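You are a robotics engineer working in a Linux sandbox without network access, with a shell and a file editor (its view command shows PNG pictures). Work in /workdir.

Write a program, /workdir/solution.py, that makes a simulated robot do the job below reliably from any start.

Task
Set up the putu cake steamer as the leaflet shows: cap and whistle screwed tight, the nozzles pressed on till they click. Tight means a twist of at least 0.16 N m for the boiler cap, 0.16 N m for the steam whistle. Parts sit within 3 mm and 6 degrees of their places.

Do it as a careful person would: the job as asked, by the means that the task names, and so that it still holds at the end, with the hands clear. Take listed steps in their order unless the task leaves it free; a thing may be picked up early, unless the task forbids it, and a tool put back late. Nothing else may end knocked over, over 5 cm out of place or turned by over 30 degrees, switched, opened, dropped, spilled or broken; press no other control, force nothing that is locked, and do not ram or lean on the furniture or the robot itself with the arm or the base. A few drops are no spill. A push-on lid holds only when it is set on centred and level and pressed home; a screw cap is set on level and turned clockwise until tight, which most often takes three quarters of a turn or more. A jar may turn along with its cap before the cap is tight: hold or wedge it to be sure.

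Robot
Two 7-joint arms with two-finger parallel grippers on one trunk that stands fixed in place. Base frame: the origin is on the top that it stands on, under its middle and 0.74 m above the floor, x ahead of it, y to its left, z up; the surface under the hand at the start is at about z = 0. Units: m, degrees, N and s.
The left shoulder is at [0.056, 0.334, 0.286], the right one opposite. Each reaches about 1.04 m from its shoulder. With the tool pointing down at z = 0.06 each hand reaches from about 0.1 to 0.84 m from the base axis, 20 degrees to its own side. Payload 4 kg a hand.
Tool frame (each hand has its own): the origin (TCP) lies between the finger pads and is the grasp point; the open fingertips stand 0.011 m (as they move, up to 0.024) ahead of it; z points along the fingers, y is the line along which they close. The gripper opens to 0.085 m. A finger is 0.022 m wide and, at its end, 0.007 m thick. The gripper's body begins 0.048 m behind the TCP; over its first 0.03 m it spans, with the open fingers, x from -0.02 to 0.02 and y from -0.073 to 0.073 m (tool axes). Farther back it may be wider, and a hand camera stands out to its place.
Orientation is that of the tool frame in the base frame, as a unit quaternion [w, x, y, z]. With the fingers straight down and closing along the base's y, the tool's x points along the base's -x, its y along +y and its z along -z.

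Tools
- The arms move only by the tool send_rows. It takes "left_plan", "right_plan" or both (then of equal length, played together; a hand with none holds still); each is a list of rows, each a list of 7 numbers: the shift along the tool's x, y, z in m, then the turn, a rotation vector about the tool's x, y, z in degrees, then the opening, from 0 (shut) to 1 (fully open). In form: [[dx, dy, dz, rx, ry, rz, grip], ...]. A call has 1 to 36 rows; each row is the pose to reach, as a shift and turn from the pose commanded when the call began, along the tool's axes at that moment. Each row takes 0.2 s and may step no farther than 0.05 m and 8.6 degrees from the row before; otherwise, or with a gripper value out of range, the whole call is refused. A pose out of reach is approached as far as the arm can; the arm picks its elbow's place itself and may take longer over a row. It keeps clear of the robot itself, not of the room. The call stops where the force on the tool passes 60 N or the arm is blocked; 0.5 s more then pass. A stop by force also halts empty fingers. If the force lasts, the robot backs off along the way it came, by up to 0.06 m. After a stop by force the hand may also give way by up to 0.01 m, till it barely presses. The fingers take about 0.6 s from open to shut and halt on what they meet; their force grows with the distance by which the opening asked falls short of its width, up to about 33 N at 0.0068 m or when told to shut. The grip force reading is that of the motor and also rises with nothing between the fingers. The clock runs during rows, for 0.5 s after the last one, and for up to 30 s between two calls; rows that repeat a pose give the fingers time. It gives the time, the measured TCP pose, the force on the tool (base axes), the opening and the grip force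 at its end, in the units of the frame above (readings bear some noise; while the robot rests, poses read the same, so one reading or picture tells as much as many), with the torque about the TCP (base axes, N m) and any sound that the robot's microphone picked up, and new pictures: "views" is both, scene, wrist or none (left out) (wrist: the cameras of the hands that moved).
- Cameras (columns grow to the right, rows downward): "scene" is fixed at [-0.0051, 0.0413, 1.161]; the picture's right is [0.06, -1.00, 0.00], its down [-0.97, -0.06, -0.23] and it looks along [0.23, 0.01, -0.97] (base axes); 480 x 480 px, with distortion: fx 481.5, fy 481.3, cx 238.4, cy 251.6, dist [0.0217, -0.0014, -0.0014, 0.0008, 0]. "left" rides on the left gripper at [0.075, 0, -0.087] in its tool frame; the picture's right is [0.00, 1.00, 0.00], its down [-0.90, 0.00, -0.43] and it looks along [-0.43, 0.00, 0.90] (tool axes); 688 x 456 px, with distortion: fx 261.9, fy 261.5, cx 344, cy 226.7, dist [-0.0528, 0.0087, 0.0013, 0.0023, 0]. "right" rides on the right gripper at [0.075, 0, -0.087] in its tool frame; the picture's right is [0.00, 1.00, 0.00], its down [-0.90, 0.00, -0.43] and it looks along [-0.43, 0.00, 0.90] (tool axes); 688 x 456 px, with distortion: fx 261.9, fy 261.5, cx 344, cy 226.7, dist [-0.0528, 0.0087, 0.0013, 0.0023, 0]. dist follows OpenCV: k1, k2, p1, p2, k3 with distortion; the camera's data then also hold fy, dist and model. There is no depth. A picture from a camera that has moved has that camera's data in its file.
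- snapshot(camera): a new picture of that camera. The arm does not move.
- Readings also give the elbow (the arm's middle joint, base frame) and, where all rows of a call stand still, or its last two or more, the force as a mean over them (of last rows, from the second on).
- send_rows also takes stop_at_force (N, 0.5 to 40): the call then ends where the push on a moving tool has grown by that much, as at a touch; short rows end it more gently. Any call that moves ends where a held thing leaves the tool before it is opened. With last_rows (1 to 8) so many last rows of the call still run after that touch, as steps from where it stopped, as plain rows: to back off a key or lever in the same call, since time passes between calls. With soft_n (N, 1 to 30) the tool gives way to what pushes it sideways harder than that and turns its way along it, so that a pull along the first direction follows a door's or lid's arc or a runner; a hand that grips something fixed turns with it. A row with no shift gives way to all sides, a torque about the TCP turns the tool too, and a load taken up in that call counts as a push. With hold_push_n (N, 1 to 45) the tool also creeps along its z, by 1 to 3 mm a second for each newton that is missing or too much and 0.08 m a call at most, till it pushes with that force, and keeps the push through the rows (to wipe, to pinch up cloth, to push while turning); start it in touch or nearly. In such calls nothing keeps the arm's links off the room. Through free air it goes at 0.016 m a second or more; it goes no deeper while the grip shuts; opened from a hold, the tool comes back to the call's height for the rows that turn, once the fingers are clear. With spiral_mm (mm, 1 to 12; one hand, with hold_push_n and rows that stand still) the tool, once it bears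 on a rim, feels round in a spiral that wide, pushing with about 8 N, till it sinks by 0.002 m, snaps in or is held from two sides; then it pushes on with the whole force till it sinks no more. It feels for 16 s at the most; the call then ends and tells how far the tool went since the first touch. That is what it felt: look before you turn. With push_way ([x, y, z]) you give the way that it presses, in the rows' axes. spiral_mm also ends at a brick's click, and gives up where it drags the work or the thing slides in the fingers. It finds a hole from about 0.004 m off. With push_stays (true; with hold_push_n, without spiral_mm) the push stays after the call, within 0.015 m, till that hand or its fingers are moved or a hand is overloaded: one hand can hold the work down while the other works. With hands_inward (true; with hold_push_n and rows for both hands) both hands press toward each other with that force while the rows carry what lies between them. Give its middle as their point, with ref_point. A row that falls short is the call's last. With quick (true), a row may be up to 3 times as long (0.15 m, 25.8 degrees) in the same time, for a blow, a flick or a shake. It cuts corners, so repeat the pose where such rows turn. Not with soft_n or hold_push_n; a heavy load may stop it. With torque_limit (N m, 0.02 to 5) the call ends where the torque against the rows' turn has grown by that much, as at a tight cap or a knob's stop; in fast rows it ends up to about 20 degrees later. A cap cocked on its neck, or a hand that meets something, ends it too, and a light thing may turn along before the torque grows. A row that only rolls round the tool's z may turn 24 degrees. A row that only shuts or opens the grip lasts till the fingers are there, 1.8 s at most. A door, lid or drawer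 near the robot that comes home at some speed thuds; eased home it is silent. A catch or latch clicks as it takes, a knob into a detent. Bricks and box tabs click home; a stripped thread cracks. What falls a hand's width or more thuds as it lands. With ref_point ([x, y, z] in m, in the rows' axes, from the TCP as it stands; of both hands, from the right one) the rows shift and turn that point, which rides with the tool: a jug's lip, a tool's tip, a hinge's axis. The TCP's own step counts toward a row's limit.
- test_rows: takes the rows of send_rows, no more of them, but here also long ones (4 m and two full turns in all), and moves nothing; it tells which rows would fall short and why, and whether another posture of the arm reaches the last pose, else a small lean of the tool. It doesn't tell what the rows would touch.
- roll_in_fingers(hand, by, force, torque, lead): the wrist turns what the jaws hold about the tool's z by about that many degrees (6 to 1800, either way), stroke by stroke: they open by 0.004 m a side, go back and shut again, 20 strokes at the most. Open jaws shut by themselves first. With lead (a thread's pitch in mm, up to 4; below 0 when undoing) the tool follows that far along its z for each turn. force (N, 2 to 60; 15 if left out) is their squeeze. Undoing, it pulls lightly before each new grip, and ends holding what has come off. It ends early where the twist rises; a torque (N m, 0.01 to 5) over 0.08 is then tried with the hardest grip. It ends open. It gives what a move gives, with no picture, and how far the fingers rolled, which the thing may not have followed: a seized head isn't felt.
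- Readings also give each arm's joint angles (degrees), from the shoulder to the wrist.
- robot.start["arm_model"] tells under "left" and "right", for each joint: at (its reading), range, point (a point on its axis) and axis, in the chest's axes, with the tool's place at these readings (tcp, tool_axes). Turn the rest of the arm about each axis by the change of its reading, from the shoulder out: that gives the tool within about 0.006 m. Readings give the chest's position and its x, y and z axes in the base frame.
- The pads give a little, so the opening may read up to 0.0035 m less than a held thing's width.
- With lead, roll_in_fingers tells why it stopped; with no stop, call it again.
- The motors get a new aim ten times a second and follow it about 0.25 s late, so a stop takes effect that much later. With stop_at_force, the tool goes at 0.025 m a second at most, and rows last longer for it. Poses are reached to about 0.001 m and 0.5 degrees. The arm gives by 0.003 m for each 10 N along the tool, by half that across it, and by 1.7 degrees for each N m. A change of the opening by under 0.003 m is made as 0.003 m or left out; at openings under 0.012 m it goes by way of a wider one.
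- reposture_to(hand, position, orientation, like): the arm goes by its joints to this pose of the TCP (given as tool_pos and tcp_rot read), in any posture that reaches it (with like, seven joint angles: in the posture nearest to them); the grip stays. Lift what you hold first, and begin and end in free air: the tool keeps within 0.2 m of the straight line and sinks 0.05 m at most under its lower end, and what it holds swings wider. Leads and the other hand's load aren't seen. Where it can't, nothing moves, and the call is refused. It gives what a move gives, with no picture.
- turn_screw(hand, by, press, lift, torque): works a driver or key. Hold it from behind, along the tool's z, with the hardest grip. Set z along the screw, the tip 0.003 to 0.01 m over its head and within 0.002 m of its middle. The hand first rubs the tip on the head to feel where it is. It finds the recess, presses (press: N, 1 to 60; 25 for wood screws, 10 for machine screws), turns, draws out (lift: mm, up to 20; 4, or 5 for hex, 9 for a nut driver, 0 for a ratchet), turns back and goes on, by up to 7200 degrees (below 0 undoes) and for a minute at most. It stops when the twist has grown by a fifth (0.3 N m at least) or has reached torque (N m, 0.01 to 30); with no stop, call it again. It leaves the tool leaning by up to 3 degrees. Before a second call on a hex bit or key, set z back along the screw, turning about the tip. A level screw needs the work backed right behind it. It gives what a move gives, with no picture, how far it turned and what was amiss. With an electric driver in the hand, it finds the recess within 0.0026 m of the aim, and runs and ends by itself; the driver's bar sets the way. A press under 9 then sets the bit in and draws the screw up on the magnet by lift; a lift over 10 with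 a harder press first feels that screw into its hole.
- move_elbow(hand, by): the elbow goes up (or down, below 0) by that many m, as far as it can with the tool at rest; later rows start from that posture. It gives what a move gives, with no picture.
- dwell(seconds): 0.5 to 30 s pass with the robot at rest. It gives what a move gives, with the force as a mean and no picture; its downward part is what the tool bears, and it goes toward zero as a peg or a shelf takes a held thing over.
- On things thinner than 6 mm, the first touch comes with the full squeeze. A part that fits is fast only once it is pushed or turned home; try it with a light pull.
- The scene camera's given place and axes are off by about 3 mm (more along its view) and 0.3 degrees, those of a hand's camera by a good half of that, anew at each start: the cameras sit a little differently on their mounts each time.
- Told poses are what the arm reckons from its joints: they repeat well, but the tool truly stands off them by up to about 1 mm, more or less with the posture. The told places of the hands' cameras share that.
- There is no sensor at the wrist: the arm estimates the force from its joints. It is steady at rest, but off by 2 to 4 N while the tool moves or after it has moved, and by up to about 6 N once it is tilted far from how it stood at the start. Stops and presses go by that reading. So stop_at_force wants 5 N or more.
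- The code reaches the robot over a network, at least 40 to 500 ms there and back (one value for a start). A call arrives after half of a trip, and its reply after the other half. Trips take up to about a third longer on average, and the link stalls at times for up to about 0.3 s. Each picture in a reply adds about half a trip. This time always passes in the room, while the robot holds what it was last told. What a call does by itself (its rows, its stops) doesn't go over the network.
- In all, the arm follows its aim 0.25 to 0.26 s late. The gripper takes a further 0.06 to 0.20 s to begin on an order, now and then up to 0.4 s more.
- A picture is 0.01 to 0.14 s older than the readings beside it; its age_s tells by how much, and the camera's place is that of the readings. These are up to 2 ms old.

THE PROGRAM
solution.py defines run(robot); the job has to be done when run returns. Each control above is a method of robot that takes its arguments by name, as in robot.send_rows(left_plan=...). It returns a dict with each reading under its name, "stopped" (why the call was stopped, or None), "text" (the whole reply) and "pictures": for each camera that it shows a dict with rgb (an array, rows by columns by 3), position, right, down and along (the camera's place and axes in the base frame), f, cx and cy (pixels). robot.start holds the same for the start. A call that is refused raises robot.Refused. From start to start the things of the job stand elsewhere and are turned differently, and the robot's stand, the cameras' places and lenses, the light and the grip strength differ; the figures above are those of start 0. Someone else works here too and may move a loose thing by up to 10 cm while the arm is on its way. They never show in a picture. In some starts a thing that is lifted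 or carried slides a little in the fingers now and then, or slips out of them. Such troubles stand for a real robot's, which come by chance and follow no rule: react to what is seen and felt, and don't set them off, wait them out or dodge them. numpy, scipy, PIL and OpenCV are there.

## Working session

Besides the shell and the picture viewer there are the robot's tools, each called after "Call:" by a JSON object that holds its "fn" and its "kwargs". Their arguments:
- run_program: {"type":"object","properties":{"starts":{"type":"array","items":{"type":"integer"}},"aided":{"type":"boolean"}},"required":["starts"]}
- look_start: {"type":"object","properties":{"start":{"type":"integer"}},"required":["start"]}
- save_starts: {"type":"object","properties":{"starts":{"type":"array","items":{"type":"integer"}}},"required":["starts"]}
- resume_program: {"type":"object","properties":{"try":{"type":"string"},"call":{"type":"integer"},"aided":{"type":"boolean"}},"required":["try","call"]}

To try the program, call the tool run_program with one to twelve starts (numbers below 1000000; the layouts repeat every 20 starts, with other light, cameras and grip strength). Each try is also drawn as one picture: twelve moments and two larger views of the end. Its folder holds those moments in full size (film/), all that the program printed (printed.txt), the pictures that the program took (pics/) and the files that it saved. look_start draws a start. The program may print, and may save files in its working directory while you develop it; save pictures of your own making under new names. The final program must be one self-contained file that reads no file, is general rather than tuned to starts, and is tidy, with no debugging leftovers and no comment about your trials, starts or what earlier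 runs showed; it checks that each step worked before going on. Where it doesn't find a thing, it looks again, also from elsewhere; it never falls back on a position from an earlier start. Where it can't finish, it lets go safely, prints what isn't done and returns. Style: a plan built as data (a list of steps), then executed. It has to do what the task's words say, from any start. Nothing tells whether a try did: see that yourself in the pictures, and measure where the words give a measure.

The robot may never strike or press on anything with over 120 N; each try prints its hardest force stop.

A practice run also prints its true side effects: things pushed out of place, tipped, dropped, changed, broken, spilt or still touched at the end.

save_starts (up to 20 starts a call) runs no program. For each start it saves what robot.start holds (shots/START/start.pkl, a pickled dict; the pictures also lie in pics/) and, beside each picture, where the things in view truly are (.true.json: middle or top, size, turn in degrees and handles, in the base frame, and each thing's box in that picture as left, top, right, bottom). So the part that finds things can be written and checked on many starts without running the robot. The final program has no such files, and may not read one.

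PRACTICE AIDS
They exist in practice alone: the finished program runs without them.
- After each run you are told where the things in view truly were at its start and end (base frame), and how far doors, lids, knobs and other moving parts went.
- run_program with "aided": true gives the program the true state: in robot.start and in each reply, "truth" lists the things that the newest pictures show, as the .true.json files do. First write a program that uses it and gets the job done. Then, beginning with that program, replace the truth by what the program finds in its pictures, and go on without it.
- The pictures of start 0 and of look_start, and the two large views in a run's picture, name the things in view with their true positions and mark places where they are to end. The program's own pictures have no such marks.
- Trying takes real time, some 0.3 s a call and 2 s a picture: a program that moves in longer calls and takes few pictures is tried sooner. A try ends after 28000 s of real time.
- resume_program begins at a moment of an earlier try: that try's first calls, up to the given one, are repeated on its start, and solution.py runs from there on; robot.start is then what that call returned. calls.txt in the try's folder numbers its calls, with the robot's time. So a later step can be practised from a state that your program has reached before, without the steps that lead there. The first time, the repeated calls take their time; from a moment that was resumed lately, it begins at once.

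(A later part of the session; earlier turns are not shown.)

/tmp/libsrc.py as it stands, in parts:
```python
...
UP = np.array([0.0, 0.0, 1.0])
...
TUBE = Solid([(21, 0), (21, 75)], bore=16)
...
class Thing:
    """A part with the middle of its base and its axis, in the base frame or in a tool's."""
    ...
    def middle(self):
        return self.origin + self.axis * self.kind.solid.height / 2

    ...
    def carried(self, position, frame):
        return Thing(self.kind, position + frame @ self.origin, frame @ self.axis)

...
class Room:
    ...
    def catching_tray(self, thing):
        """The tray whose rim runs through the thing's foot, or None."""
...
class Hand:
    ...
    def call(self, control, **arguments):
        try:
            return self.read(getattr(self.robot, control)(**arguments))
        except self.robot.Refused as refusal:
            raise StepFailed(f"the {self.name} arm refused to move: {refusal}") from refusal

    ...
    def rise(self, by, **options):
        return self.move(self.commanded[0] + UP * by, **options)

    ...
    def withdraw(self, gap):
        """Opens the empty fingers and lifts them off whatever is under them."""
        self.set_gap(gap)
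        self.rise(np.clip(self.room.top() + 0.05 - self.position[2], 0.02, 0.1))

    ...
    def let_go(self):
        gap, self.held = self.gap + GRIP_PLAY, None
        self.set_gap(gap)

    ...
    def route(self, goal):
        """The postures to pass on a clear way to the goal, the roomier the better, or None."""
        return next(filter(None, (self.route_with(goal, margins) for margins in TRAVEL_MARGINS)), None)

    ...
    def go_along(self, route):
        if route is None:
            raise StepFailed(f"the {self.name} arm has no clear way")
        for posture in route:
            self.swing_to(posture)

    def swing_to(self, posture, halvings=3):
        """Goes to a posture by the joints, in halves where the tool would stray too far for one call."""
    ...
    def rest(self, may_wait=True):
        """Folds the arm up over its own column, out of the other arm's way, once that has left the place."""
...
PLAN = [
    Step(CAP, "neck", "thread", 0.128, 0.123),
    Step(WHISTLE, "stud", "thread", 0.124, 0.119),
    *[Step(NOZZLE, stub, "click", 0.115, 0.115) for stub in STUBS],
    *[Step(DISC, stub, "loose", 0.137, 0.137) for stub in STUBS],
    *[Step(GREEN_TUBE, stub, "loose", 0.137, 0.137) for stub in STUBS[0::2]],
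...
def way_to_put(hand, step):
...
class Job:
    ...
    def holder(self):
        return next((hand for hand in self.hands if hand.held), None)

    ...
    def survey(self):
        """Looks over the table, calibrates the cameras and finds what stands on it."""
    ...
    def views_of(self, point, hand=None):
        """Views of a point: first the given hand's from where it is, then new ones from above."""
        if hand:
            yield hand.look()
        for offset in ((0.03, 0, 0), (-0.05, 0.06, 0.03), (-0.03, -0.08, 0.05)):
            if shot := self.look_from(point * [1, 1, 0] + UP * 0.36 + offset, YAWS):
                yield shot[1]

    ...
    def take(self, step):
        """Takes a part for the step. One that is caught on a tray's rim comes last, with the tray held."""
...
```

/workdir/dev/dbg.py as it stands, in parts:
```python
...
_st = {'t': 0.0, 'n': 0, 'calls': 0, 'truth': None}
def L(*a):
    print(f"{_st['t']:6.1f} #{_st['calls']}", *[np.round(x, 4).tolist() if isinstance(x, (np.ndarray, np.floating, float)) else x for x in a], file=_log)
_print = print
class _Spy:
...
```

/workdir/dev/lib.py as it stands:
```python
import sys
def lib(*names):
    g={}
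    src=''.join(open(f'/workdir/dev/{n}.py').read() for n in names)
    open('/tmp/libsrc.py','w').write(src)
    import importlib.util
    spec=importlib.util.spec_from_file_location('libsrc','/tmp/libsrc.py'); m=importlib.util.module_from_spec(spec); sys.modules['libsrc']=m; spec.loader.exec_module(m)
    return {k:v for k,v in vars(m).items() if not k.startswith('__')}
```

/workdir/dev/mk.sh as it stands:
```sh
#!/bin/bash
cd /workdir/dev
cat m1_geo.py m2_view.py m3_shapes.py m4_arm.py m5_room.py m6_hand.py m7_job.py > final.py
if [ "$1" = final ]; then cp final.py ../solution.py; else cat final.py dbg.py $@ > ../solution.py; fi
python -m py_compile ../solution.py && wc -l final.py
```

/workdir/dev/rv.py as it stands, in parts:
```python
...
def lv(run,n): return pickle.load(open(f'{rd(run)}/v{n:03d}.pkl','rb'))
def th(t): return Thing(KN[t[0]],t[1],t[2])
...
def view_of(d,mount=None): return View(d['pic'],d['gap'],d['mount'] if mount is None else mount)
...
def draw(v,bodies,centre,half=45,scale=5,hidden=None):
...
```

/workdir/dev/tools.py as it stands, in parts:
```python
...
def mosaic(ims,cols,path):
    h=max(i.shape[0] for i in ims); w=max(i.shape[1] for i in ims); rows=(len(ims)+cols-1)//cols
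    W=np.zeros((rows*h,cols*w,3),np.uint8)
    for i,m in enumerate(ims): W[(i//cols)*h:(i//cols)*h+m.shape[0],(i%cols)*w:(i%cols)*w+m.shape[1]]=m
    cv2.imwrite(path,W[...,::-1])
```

```bash
cd /workdir/runs; sed -n 405,426p /tmp/l3.txt | cut -c1-220; echo; echo == 7; grep -vE "examine|#[0-9]+ boiler" 022_start7/log.txt | tail -42 | head -28 | cut -c1-220; echo == 5; sed -n '/DONE boiler/,$p' 022_start5/log.txt | grep -v examine | sed -n 12,40p | cut -c1-200
```

```text
 728.1 #285     send r  [0.312, -0.4367, 0.1255] F [-0.3, 0.0, 0.7] g 0.0852 q [-27, 17, 9, 128, -18, 43, 140] 
 730.2 #286     repo r  [0.3259, -0.4976, 0.2636] F [-0.4, -0.6, -0.3] g 0.0852 q [-38, 6, 2, 109, -8, 68, 118] 
 730.2 #287 look 55 right
 730.2 #287 way right cost 8.0 yaw -119 lean 64 [-0.0352, -0.2514, 0.028]  sieve disc o=[-26.2, -235.1, 15.0] a=[-0.483, -0.875, -0.006] TRUE err=[-322.9, -200.9, -127.0] tilt=0 yaw=73.0 cpu 0.5
 733.6 #288     send r  [0.3261, -0.4973, 0.2633] F [-0.4, -0.6, -0.3] g 0.048 q [-38, 6, 2, 109, -8, 68, 118] 
 742.3 #289     repo r  [0.0144, -0.501, 0.1236] F [-0.9, -1.0, 0.3] g 0.048 q [-70, 32, 33, 124, -5, 63, -2] 
 749.0 #290     repo r  [-0.0351, -0.2508, 0.1632] F [-2.0, -1.9, -0.4] g 0.048 q [-102, 58, 65, 139, -3, 57, -122] 
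 750.1 #291     repo r  [-0.0347, -0.2515, 0.123] F [-1.0, -1.9, 0.6] g 0.048 q [-104, 64, 58, 139, -10, 52, -121] 
 750.1 #292 look 56 right
 751.5 #293     send r  [-0.0346, -0.2516, 0.1232] F [-1.0, -1.9, 0.6] g 0.0852 q [-104, 64, 59, 139, -10, 52, -121] 
 754.3 #294     repo r  [0.0346, -0.5343, 0.1514] F [-1.1, -0.7, 0.1] g 0.0852 q [-69, 30, 29, 117, -5, 71, -121] 
 756.6 #295     repo r  [0.2904, -0.4854, 0.3967] F [-0.4, -0.9, -0.1] g 0.0852 q [-33, -5, 0, 95, 0, 90, -121] 
 759.9 #296     repo r  [0.1952, -0.1554, 0.337] F [-0.7, -0.6, 0.2] g 0.0852 q [24, -12, -22, 110, -3, 82, -129] 
 763.1 #297     repo r  [-0.0589, -0.2241, 0.2632] F [-0.7, -1.1, -0.4] g 0.0852 q [80, -19, -44, 125, -8, 75, -135] 
 763.1 #298 look 57 right
 767.0 #299     repo r  [-0.1327, -0.2108, 0.2935] F [-0.7, -1.1, 0.0] g 0.0852 q [128, -6, -25, 115, 4, 75, -124] 
 767.0 #300 look 58 right
 767.0 #300 way right cost 7.7 yaw 59 lean -40 [0.2296, -0.4034, 0.0382]  sieve disc o=[231.9, -390.6, 19.0] a=[-0.52, -0.854, 0.001] TRUE err=[-84.0, 41.7, 9.0] tilt=0 yaw=154.0 cpu 2.6
 771.7 #301     send r  [-0.1326, -0.2108, 0.2935] F [-0.7, -1.1, 0.1] g 0.048 q [128, -6, -25, 115, 4, 75, -124] 
 771.7 #301 FAIL take the right arm has no clear way
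 771.7 #301 way right cost 7.9 yaw -121 lean 56 [0.2233, -0.4048, 0.0338]  sieve disc o=[231.9, -390.6, 19.0] a=[-0.52, -0.854, 0.001] TRUE err=[-84.0, 41.7, 9.0] tilt=0 yaw=154.0 cpu 2.6
 771.7 #301 FAIL take the right arm has no clear way

== 7
 519.6 #179     send l {'hold_push_n': 35, 'spiral_mm': 4} [0.2225, 0.0544, 0.1391] F [-0.3, 0.8, 1.4] g 0.0461 q [48, 21, -2, 118, -12, 49, -42] {'stopped': '3 (left hand): it sank and bears again, or is held from two s
 520.6 #180     send l  [0.2224, 0.0544, 0.139] F [-0.6, 0.9, 1.0] g 0.0648 q [48, 21, -2, 118, -12, 49, -42] 
 522.2 #181     send l  [0.2226, 0.0548, 0.2341] F [-0.7, -0.5, 0.0] g 0.0648 q [48, 12, -2, 109, -10, 67, -45] 
 522.2 #182 look 34 left
 522.2 #182 check ok [0.0638, -0.0833, -0.7409] 0.9 TRUE err=[-1.1, 0.5, -0.9] tilt=0 yaw=146.0
 522.2 #182 DONE steam nozzle on the stub 3
 522.2 #182 way left cost 3.4 yaw -150 lean -28 [0.1902, 0.4475, 0.0367]  steam nozzle o=[189.5, 446.7, 3.1] a=[-0.016, 0.013, 1.0] TRUE err=[0.2, 0.9, -0.9] tilt=0 yaw=164.0 cpu 0.3
 523.5 #183     send l  [0.2226, 0.0548, 0.2337] F [-0.6, -0.4, 0.1] g 0.0648 q [48, 12, -2, 109, -10, 67, -45] 
 527.4 #184     repo l  [0.1899, 0.4479, 0.1317] F [-0.5, -0.7, 0.3] g 0.0648 q [-17, 23, 25, 128, -4, 59, 16] 
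 527.4 #185 look 35 left
 527.4 #185 way left cost 2.3 yaw -150 lean -28 [0.1902, 0.4466, 0.0375]  steam nozzle o=[189.2, 446.0, 4.0] a=[-0.0, -0.0, 1.0] TRUE err=[0.2, 0.0, -0.0] tilt=0 yaw=164.0 cpu 0.3
 529.1 #186     send l  [0.1903, 0.4467, 0.1326] F [-0.9, -0.2, 0.1] g 0.0648 q [-17, 23, 25, 128, -4, 59, 16] 
 534.0 #187     send l {'stop_at_force': 8} [0.1903, 0.4467, 0.0375] F [-0.8, 0.6, 0.1] g 0.0648 q [-22, 39, 20, 132, -11, 40, 21] 
 535.7 #188     send l  [0.1903, 0.4468, 0.0375] F [-0.8, 0.6, 0.2] g 0.0468 q [-22, 39, 20, 132, -11, 40, 21] 
 535.7 #189 look 36 left
 537.6 #190     send l  [0.1903, 0.4464, 0.0574] F [-0.5, 0.7, -0.9] g 0.0468 q [-21, 35, 21, 131, -10, 44, 20] 
 538.8 #191     send l  [0.1907, 0.4472, 0.1277] F [0.1, 0.0, -1.3] g 0.0183 q [-17, 23, 25, 128, -4, 58, 16] {'stopped': '4 (left hand): the held thing left the tool', '4 (left hand)': 'the held thing left the tool'}
 538.8 #191 took steam nozzle o=[14.5, 0.0, 30.2] a=[-0.469, -0.0, -0.883]
 538.8 #191 way left cost 1.5 yaw -165 lean -28 [0.1632, 0.053, 0.1484]    cpu 0.0
 541.3 #192     repo l  [0.3279, 0.2568, 0.3961] F [-0.4, 0.0, 0.3] g 0.0 q [14, -5, -1, 95, 0, 90, -17] 
 541.3 #192 FAIL put the steam nozzle slipped out of the fingers
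 542.7 #193     send l  [0.3279, 0.2576, 0.3961] F [-0.7, -0.4, 0.3] g 0.0648 q [14, -5, 0, 95, 0, 90, -16] 
 543.7 #194     send l  [0.3279, 0.2575, 0.4162] F [0.2, 0.4, -1.6] g 0.0648 q [14, -5, 0, 91, 0, 94, -16] 
 544.9 #195     send l  [0.3279, 0.2575, 0.416] F [0.2, 0.4, -1.6] g 0.0853 q [14, -5, 0, 91, 0, 94, -16] 
 547.5 #196     repo l  [0.3043, 0.2414, 0.2633] F [0.2, -0.8, 0.2] g 0.0853 q [25, -8, -1, 123, 6, 59, -43] 
 547.5 #197 look 37 left
 547.5 #197 no way 0.2
 547.5 #197 FAIL take no hand can take the steam nozzle
== 5
 232.9 #66     send l  [0.3633, 0.5059, 0.1301] F [0.9, -0.3, -1.4] g 0.0157 q [-23, 28, 26, 113, -28, 57, -28] 
 232.9 #66 took steam whistle o=[-29.1, 0.0, 25.9] a=[0.971, 0.0, -0.241]
 232.9 #66 way left cost 5.3 yaw 49 lean 76 [0.2023, 0.0566, 0.1584]    cpu 0.0
 232.9 #66 REFUSED reposture_to it found no way there; nothing moved
 238.4 #67     repo l  [0.3735, 0.247, 0.211] F [1.4, 1.9, -1.4] g 0.0157 q [-29, 29, -12, 111, -35, 74, 50] 
 243.4 #68     repo l  [0.2517, 0.1125, 0.3886] F [0.2, -0.9, 0.0] g 0.0157 q [-37, 31, -51, 110, -41, 92, 128] 
 245.6 #69     repo l  [0.2514, 0.1131, 0.2084] F [2.7, 0.7, 1.0] g 0.0157 q [-29, 55, -41, 117, -30, 68, 143] 
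 245.6 #70 look 14 left
 245.6 #70 dead steam whistle tilt 0 TRUE err=[0.7, 1.8, 1.8] tilt=5 yaw=56.0 yaw 49
 245.6 #70 held steam whistle o=[-29.5, -0.0, 25.6] a=[0.971, 0.0, -0.241] TRUE err=[0.9, 2.1, 1.5] tilt=5 yaw=56.0 cpu 0.0
 247.6 #71     send l  [0.2812, 0.0861, 0.218] F [0.3, -0.6, 0.2] g 0.0157 q [-25, 54, -42, 111, -32, 71, 140] 
 247.6 #72 look 15 left
 247.6 #72 boiler [264.0686, 88.2904, -0.0093] -179.44 sup 0.72 37 TRUE err=[0.1, 0.3, -0.0] tilt=0 yaw=-180.0
 247.6 #72 boiler [258.0762, 94.0425, 0.0035] -0.01 sup 0.11 83 TRUE err=[-5.9, 6.0, 0.0] tilt=0 yaw=-180.0
 247.6 #72 boiler [264.4306, 88.8109, -0.0134] -179.85 sup 0.33 105 TRUE err=[0.4, 0.8, -0.0] tilt=0 yaw=-180.0
 247.6 #72 boiler [225.5538, 114.371, 0.0054] 89.6 sup 0.17 172 TRUE err=[-38.4, 26.4, 0.0] tilt=0 yaw=-180.0
 247.6 #72 boiler [223.325, 110.0855, 0.0015] -90.33 sup 0.09 34 TRUE err=[-40.7, 22.1, 0.0] tilt=0 yaw=-180.0
 247.6 #72 boiler [224.9977, 132.5299, -0.0048] 89.8 sup 0.15 150 TRUE err=[-39.0, 44.5, -0.0] tilt=0 yaw=-180.0
 247.6 #72 boiler [224.8186, 130.601, -0.0009] -90.09 sup 0.21 77 TRUE err=[-39.2, 42.6, -0.0] tilt=0 yaw=-180.0
 247.6 #72 boiler [57.7991, 47.2426, -0.0107] 90.52 sup 0.11 691 TRUE err=[-206.2, -40.8, -0.0] tilt=0 yaw=-180.0
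 247.6 #72 boiler [53.3841, 57.632, 0.0109] -90.43 sup 0.08 700 TRUE err=[-210.6, -30.4, 0.0] tilt=0 yaw=-180.0
 247.6 #72 boiler [57.4839, 117.9419, -0.0157] 89.66 sup 0.09 690 TRUE err=[-206.5, 29.9, -0.0] tilt=0 yaw=-180.0
 247.6 #72 boiler [60.3081, 117.2549, 0.0068] -90.47 sup 0.11 702 TRUE err=[-203.7, 29.3, 0.0] tilt=0 yaw=-180.0
 250.6 #73     send l  [0.2815, 0.0869, 0.3184] F [0.3, -0.3, -0.6] g 0.0157 q [-29, 43, -48, 108, -37, 81, 131] 
 250.6 #74 look 16 left
 250.6 #74 boiler [296.1575, -112.8777, -0.0054] 90.05 sup 0.18 207 TRUE err=[32.2, -200.9, -0.0] tilt=0 yaw=-180.0
 250.6 #74 boiler [305.7384, -111.3928, -0.0072] -90.17 sup 0.13 148 TRUE err=[41.7, -199.4, -0.0] tilt=0 yaw=-180.0
 250.6 #74 boiler [343.2138, -143.2475, -0.0091] -0.03 sup 0.11 285 TRUE err=[79.2, -231.2, -0.0] tilt=0 yaw=-180.0
 250.6 #74 boiler [353.6223, -154.5036, -0.0057] -179.79 sup 0.13 295 TRUE err=[89.6, -242.5, -0.0] tilt=0 yaw=-180.0
```

```bash
cd /workdir/dev && export OMP_NUM_THREADS=1 && grep -A8 "look 54" ../runs/022_start3/log.txt | cut -c1-200; cat tools.py; python - <<'E'
from rv import *
ims=[]
for n in (53,54,55):
    d=lv('022_start3',n); v=view_of(d); ims.append(np.clip(v.rgb,0,255).astype(np.uint8))
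d=lv('022_start7',37); v=view_of(d); ims.append(np.clip(v.rgb,0,255).astype(np.uint8)); print([(t[0],t[1].round(3),t[2].round(2)) for t in d['loose'] if 'nozzle' in t[0]])
mosaic(ims,2,'/tmp/a.png')
E
```

```text
 726.3 #284 look 54 right
 726.3 #284   examine sieve disc [0.311, -0.438] 0.32 TRUE err=[-1.7, -1.3, -0.6] tilt=0 yaw=154.0
 726.3 #284   examine green tube [0.4, -0.286] 0.79 TRUE err=[-0.1, 0.9, -0.7] tilt=0 yaw=180.0
 726.3 #284   examine yellow tube [0.379, -0.358] 0.78 TRUE err=[-0.2, 0.2, -0.3] tilt=0 yaw=-39.0
 728.1 #285     send r  [0.312, -0.4367, 0.1255] F [-0.3, 0.0, 0.7] g 0.0852 q [-27, 17, 9, 128, -18, 43, 140] 
 730.2 #286     repo r  [0.3259, -0.4976, 0.2636] F [-0.4, -0.6, -0.3] g 0.0852 q [-38, 6, 2, 109, -8, 68, 118] 
 730.2 #287 look 55 right
 730.2 #287 way right cost 8.0 yaw -119 lean 64 [-0.0352, -0.2514, 0.028]  sieve disc o=[-26.2, -235.1, 15.0] a=[-0.483, -0.875, -0.006] TRUE err=[-322.9, -200.9, -127.0] tilt=0 yaw=73.0 cpu 0.5
 733.6 #288     send r  [0.3261, -0.4973, 0.2633] F [-0.4, -0.6, -0.3] g 0.048 q [-38, 6, 2, 109, -8, 68, 118] 
import json,pickle,numpy as np,cv2
def truth(k):
    T={}
    for c in ['scene','left','right']:
        for t in json.load(open(f'/workdir/shots/{k}/pics/000_{c}.true.json'))['things']:
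            T[(t['name'],tuple(t['centre']))]=t
    return list(T.values())
def start(k): return pickle.load(open(f'/workdir/shots/{k}/start.pkl','rb'))
def proj(p,P):
    d=np.asarray(P)-p['position']; x=d@p['right']; y=d@p['down']; z=d@p['along']
    z=np.where(z<1e-3,1e-3,z)
    x=x/z;y=y/z; r2=x*x+y*y; k1,k2,p1,p2,k3=p['dist']
    g=1+k1*r2+k2*r2*r2+k3*r2**3
    u=x*g+2*p1*x*y+p2*(r2+2*x*x); v=y*g+p1*(r2+2*y*y)+2*p2*x*y
    return np.stack([p['f']*u+p['cx'],p['fy']*v+p['cy']],-1)
def warp(p,P):
    uv=proj(p,P).astype(np.float32); return cv2.remap(p['rgb'],uv[...,0],uv[...,1],cv2.INTER_CUBIC)
def mosaic(ims,cols,path):
    h=max(i.shape[0] for i in ims); w=max(i.shape[1] for i in ims); rows=(len(ims)+cols-1)//cols
    W=np.zeros((rows*h,cols*w,3),np.uint8)
    for i,m in enumerate(ims): W[(i//cols)*h:(i//cols)*h+m.shape[0],(i%cols)*w:(i%cols)*w+m.shape[1]]=m
    cv2.imwrite(path,W[...,::-1])
[]
```

View /tmp/a.png

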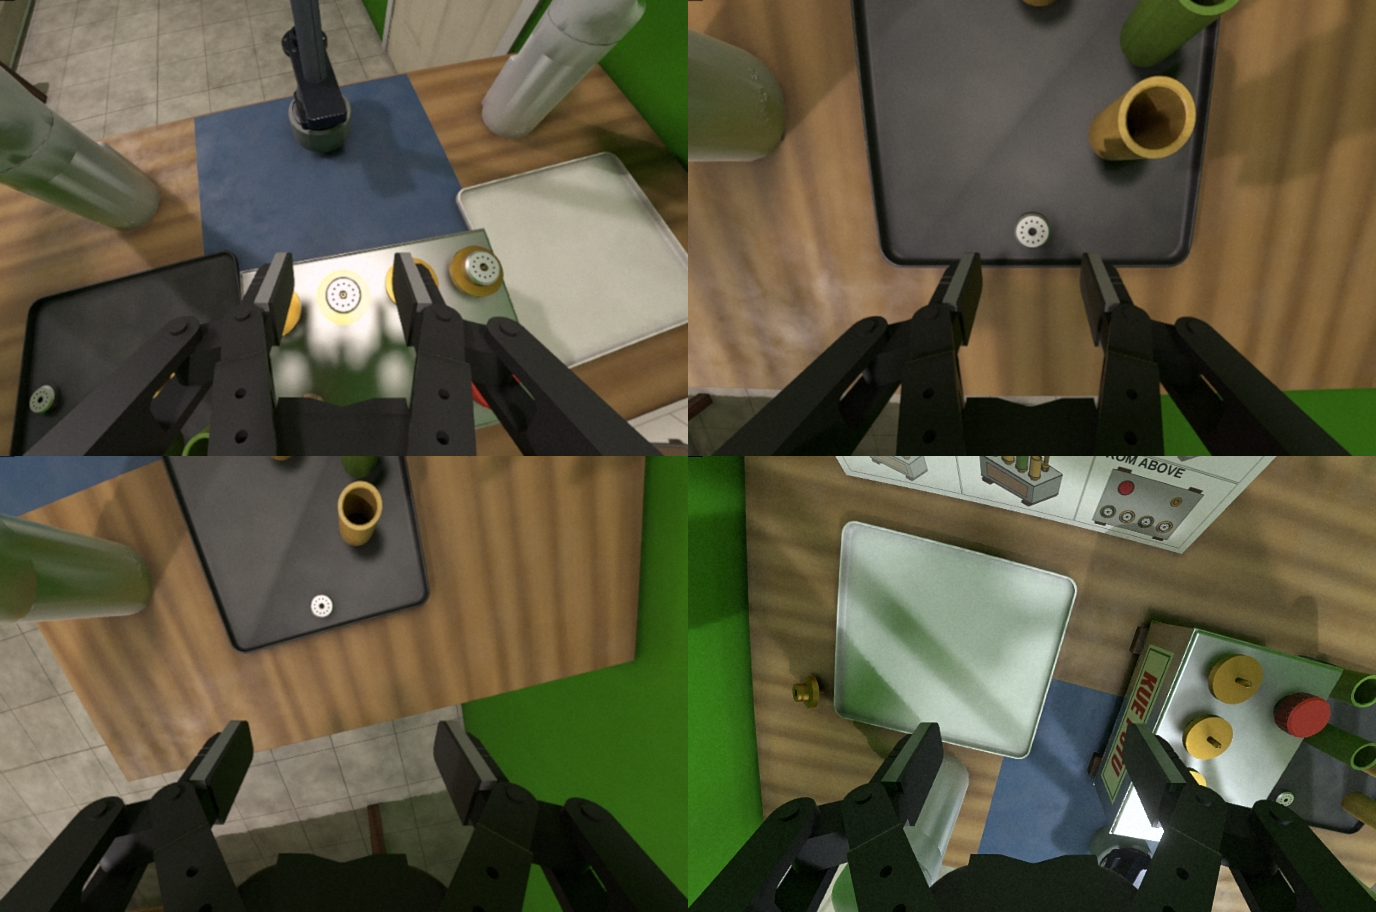

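```bash
cd /workdir/runs; sed -n 230,283p /tmp/l3.txt | sed -E "s/, '3 \(left hand\)'.*//; s/q \[[^]]*\]//" | cut -c1-260; grep -h "spiral" 022_start*/log.txt | sed -E "s/.*'stopped': //" | sed -E 's/[0-9]+\.[0-9]+/N/g' | cut -c1-150 | sort | uniq -c; sed -n 183,186p 022_start3/calls.txt | cut -c1-400
```

```text
 528.9 #176 took steam nozzle o=[0.3, -0.0, 32.5] a=[-0.0, 0.0, -1.0]
 528.9 #176 way left cost 1.0 yaw 90 lean 0 [0.2957, -0.039, 0.1474]    cpu 0.0
 530.9 #177     repo l  [0.5453, 0.1358, 0.3245] F [1.7, 1.5, -2.2] g 0.0461  
 533.4 #178     repo l  [0.2957, 0.001, 0.2349] F [3.7, -0.9, -2.5] g 0.0461  
 533.4 #179 look 33 left
 533.4 #179 dead steam nozzle tilt 0 TRUE err=[1.1, -2.2, 4.1] tilt=2 yaw=-146.0 yaw 90
 533.4 #179 held steam nozzle o=[-7.0, -0.2, 36.7] a=[0.342, -0.001, -0.94] TRUE err=[1.3, -1.0, -1.2] tilt=2 yaw=-146.0 cpu 0.1
 533.4 #179 aim offset [0.1753, -0.3806, 0.0]
 533.4 #179 way left cost 1.1 yaw 105 lean 20 [0.2931, -0.033, 0.1518]    cpu 0.0
 535.6 #180     repo l  [0.2786, 0.0215, 0.2402] F [0.4, -2.0, -1.8] g 0.0461  
 537.0 #181     send l  [0.2934, -0.0335, 0.2401] F [1.5, -1.4, -2.0] g 0.0461  
 538.4 #182     send l  [0.2936, -0.0326, 0.1695] F [0.7, -0.3, -0.7] g 0.0461  
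 544.6 #183     send l {'hold_push_n': 35, 'spiral_mm': 4} [0.2925, -0.0289, 0.1404] F [0.3, 2.4, 0.3] g 0.0456  {'stopped': '3 (left hand): it sank and bears again, or is held from two sides', 'the left tool went sin
 546.2 #184     send l  [0.2932, -0.0332, 0.2394] F [1.4, -0.8, -0.5] g 0.0456  
 546.2 #184 FAIL put the steam nozzle on the stub 3 did not go home
 546.2 #184 way left cost 0.9 yaw 104 lean 20 [0.2932, -0.033, 0.1518]    cpu 0.1
 547.3 #185     repo l  [0.2798, 0.0212, 0.2398] F [1.6, 0.0, -1.7] g 0.0456  
 547.3 #186 look 34 left
 547.3 #186 dead steam nozzle tilt 0 TRUE err=[1.6, -1.2, -17.2] tilt=19 yaw=-134.0 yaw 104
 547.3 #186 held steam nozzle o=[-2.3, -0.2, 26.9] a=[0.202, -0.003, -0.979] TRUE err=[1.4, 0.4, -6.6] tilt=19 yaw=-134.0 cpu 0.1
 547.3 #186 aim offset [0.2655, 0.0625, 0.0]
 547.3 #186 way left cost 0.8 yaw 89 lean 12 [0.2942, -0.0349, 0.1417]    cpu 0.0
 548.9 #187     send l  [0.2941, -0.035, 0.2396] F [1.3, 0.7, -1.8] g 0.0456  
 550.5 #188     send l  [0.2946, -0.0351, 0.1593] F [0.0, -0.2, -0.2] g 0.0456  
 555.1 #189     send l {'hold_push_n': 35, 'spiral_mm': 4} [0.2948, -0.0328, 0.1392] F [-0.9, -0.4, 0.5] g 0.0456  {'stopped': '3 (left hand): it sank and bears again, or is held from two sides', 'the left tool went si
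 556.8 #190     send l  [0.2948, -0.0343, 0.2402] F [0.6, 2.0, -2.6] g 0.0456  
 556.8 #190 FAIL put the steam nozzle on the stub 3 did not go home
 556.8 #190 way left cost 0.8 yaw 89 lean 12 [0.2942, -0.0349, 0.1417]    cpu 0.0
 557.9 #191     repo l  [0.2955, 0.0149, 0.2297] F [3.3, -1.5, -3.6] g 0.0456  
 557.9 #192 look 35 left
 557.9 #192 dead steam nozzle tilt 0 TRUE err=[0.9, 0.7, -6.6] tilt=8 yaw=-147.0 yaw 89
 557.9 #192 held steam nozzle o=[-2.1, -0.3, 27.1] a=[0.202, -0.003, -0.979] TRUE err=[0.9, 0.5, -6.7] tilt=8 yaw=-147.0 cpu 0.1
 557.9 #192 aim offset [-0.2309, 0.2342, 0.0]
 557.9 #192 way left cost 0.2 yaw 89 lean 12 [0.2946, -0.0346, 0.1418]    cpu 0.0
 559.4 #193     send l  [0.2942, -0.0344, 0.2299] F [0.0, -0.3, -2.0] g 0.0456  
 560.7 #194     send l  [0.2939, -0.034, 0.1588] F [1.4, -0.2, -1.6] g 0.0456  
 571.2 #195     send l {'hold_push_n': 35, 'spiral_mm': 4} [0.2951, -0.0337, 0.1387] F [1.8, -0.2, -0.2] g 0.0456  {'stopped': '3 (left hand): it sank and bears again, or is held from two sides', 'the left tool went sin
 572.8 #196     send l  [0.2941, -0.0338, 0.2298] F [-0.1, 1.4, -1.0] g 0.0456  
 572.8 #196 FAIL put the steam nozzle on the stub 3 did not go home
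 572.8 #196 way left cost 0.8 yaw 89 lean 12 [0.2946, -0.0346, 0.1418]    cpu 0.0
 574.0 #197     repo l  [0.2962, 0.0145, 0.2302] F [0.6, -0.2, -1.3] g 0.0456  
 574.0 #198 look 36 left
 574.0 #198 dead steam nozzle tilt 0 TRUE err=[0.7, 0.2, -7.2] tilt=6 yaw=-148.0 yaw 88
 574.0 #198 held steam nozzle o=[-2.0, -0.2, 27.3] a=[0.202, -0.003, -0.979] TRUE err=[0.7, 0.0, -7.4] tilt=6 yaw=-148.0 cpu 0.0
 574.0 #198 aim offset [-0.1295, 0.2947, 0.0]
 574.0 #198 way left cost 0.8 yaw 88 lean 12 [0.2946, -0.0343, 0.142]    cpu 0.0
 575.4 #199     send l  [0.2942, -0.0342, 0.2298] F [1.3, -0.7, -1.4] g 0.0456  
 576.8 #200     send l  [0.2944, -0.0341, 0.16] F [1.1, 1.8, -3.0] g 0.0456  
 581.1 #201     send l {'hold_push_n': 35, 'spiral_mm': 4} [0.2951, -0.0343, 0.1385] F [2.7, 0.2, 0.4] g 0.0456  {'stopped': '3 (left hand): it sank and bears again, or is held from two sides', 'the left tool went sinc
 582.0 #202     send l  [0.295, -0.0342, 0.1383] F [2.3, -0.1, -0.5] g 0.0636  
 583.6 #203     send l  [0.2944, -0.0339, 0.2338] F [1.6, 0.0, -2.5] g 0.0636  
 583.6 #204 look 37 left
 583.6 #204 check ok [0.2946, 0.0252, -0.2779] 2.3 TRUE err=[0.4, -0.4, -1.5] tilt=2 yaw=-148.0
 583.6 #204 DONE steam nozzle on the stub 3
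      1   N #26     send l {'hold_push_n': 8, 'spiral_mm': 4} [N, N, N] F [N, -N, N] g N q [40, 26, -1, 103, 2, 52, 47] {'the left tool went since the first t
      1 '3 (left hand): it sank and bears again, or is held from two sides', 'the left tool went since the first touch': [-N, -N, -N], '3 (left hand)': 'it sa
      3 '3 (left hand): it sank and bears again, or is held from two sides', 'the left tool went since the first touch': [-N, -N, -N], 'heard': 'snap', '3 (le
      1 '3 (left hand): it sank and bears again, or is held from two sides', 'the left tool went since the first touch': [-N, N, -N], '3 (left hand)': 'it san
      1 '3 (left hand): it sank and bears again, or is held from two sides', 'the left tool went since the first touch': [-N, N, -N], 'heard': 'snap', '3 (lef
      1 '3 (left hand): it sank and bears again, or is held from two sides', 'the left tool went since the first touch': [N, -N, -N], '3 (left hand)': 'it san
      7 '3 (left hand): it sank and bears again, or is held from two sides', 'the left tool went since the first touch': [N, -N, -N], 'heard': 'snap', '3 (lef
      1 '3 (left hand): it sank and bears again, or is held from two sides', 'the left tool went since the first touch': [N, N, -N], '3 (left hand)': 'it sank
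      8 '3 (left hand): it sank and bears again, or is held from two sides', 'the left tool went since the first touch': [N, N, -N], 'heard': 'snap', '3 (left
      1 '3 (right hand): it sank and bears again, or is held from two sides', 'the right tool went since the first touch': [N, N, N], '3 (right hand)': 'it sa
183 544.6 s send_rows
184 546.2 s send_rows
185 547.3 s reposture_to
186 547.4 s snapshot
```

```bash
cd /workdir/dev && export OMP_NUM_THREADS=1 && python - <<'E'
from rv import *
ims=[]
for run,a,b in (('022_start3',32,33),('022_start3',7,8),('022_start4',7,8),('022_start4',20,21),('022_start4',36,37),('022_start5',13,14)):
    d=lv(run,a); held=th(d['held'])
    for n in (a,b):
        d=lv(run,n); v=view_of(d); w=held.carried(v.tcp,v.tool)
        ims.append(draw(v,[w.body],w.middle,85,2))
mosaic(ims,4,'/tmp/a.png')
E
```

```text
(no output)
```

View /tmp/a.png

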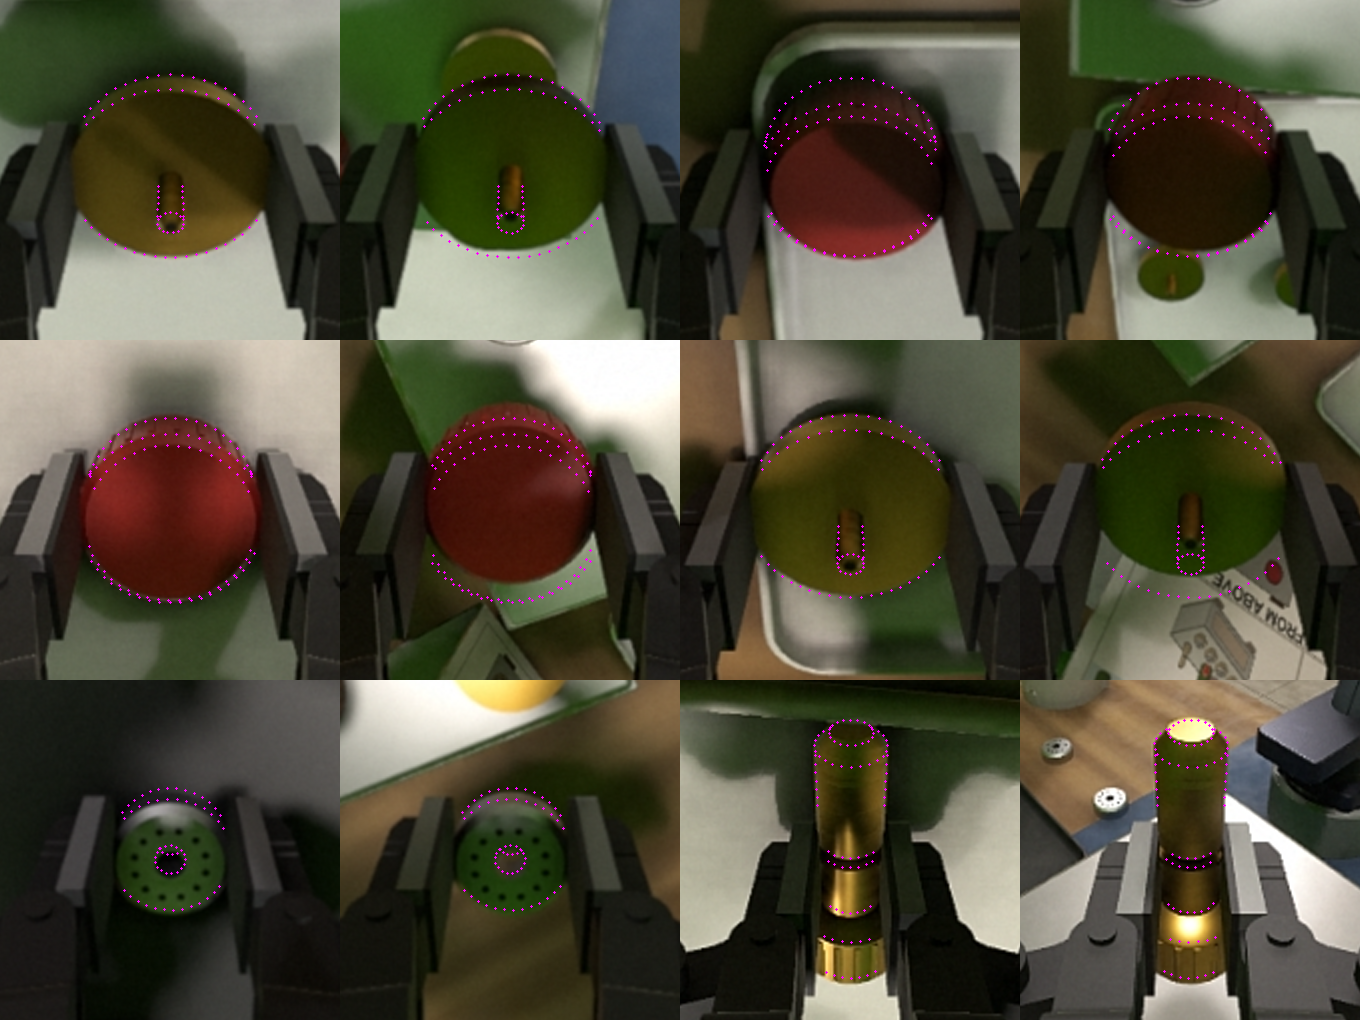

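```bash
cd /workdir/dev && export OMP_NUM_THREADS=1 && cat > ex10.py <<'E'

def _exp(robot):
    job = Job(robot); room = job.room; job.survey()
    rng = np.random.default_rng(int(abs(room.boiler[0][0]) * 1e6))
    things = [t for t in room.loose if not room.catching_tray(t)]
    order = sorted(things, key=lambda t: (t.kind.solid is TUBE, rng.random()))
    for t in order:
        if t not in room.loose: continue
        step = [s for s in PLAN if s.kind is t.kind][0]
        job.seek = lambda kind: [t] if t in room.loose else []
        try:
            job.take(step)
            hand = job.holder; mode = rng.choice(['low', 'low', 'way', 'boiler'])
            if mode == 'low': hand.rise(-rng.uniform(0, 0.06))
            else:
                way = way_to_put(hand, step); hand.other.rest(); route = hand.route(way.posture)
                if mode == 'way':
                    a = hand.posture; hand.swing_to(a + (route[0] - a) * rng.uniform(0.3, 0.7))
                else: hand.go_along(route)
            at = hand.held.carried(hand.position, hand.frame)
            hand.let_go(); hand.call('dwell', seconds=3)
        except Dropped as e:
            hand, at, mode = e.hand, e.thing, 'natural'
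        except StepFailed as e:
            L('skip', e)
            if job.holder: job.holder.let_go()
            continue
        L('DROP', t.kind.name, mode, at.middle, round(at.tilt), 'first view', _st['n'] + 1)
        hand.withdraw(0.085); seen = {}
        for view in job.views_of(at.middle):
            for x in _st['truth']:
                if t.kind.name.split()[0 if 'tube' in t.kind.name else -1] in x['name'] and x['name'] != 'steamer boiler':
                    c = np.array(x['centre'])
                    if all(np.linalg.norm(c[:2] - o.middle[:2]) > 0.012 for o in room.loose if o.kind is t.kind): seen[tuple(np.round(c, 2))] = x
        for x in seen.values():
            c = np.array(x['centre']); L('LANDED', t.kind.name, c, x['tilt'], 'moved', round(float(np.linalg.norm((c - at.middle)[:2])), 3))
            room.loose.append(Thing(t.kind, c - UP * t.kind.solid.height / 2, UP))
        if not seen: L('LANDED', t.kind.name, 'unseen')
def run(robot):
    try: _exp(_Spy(robot))
    except Exception: L(_tb.format_exc()); _print('CRASH', _tb.format_exc()[-300:])
E
./mk.sh ex10.py
```

```text
1777 final.py
```

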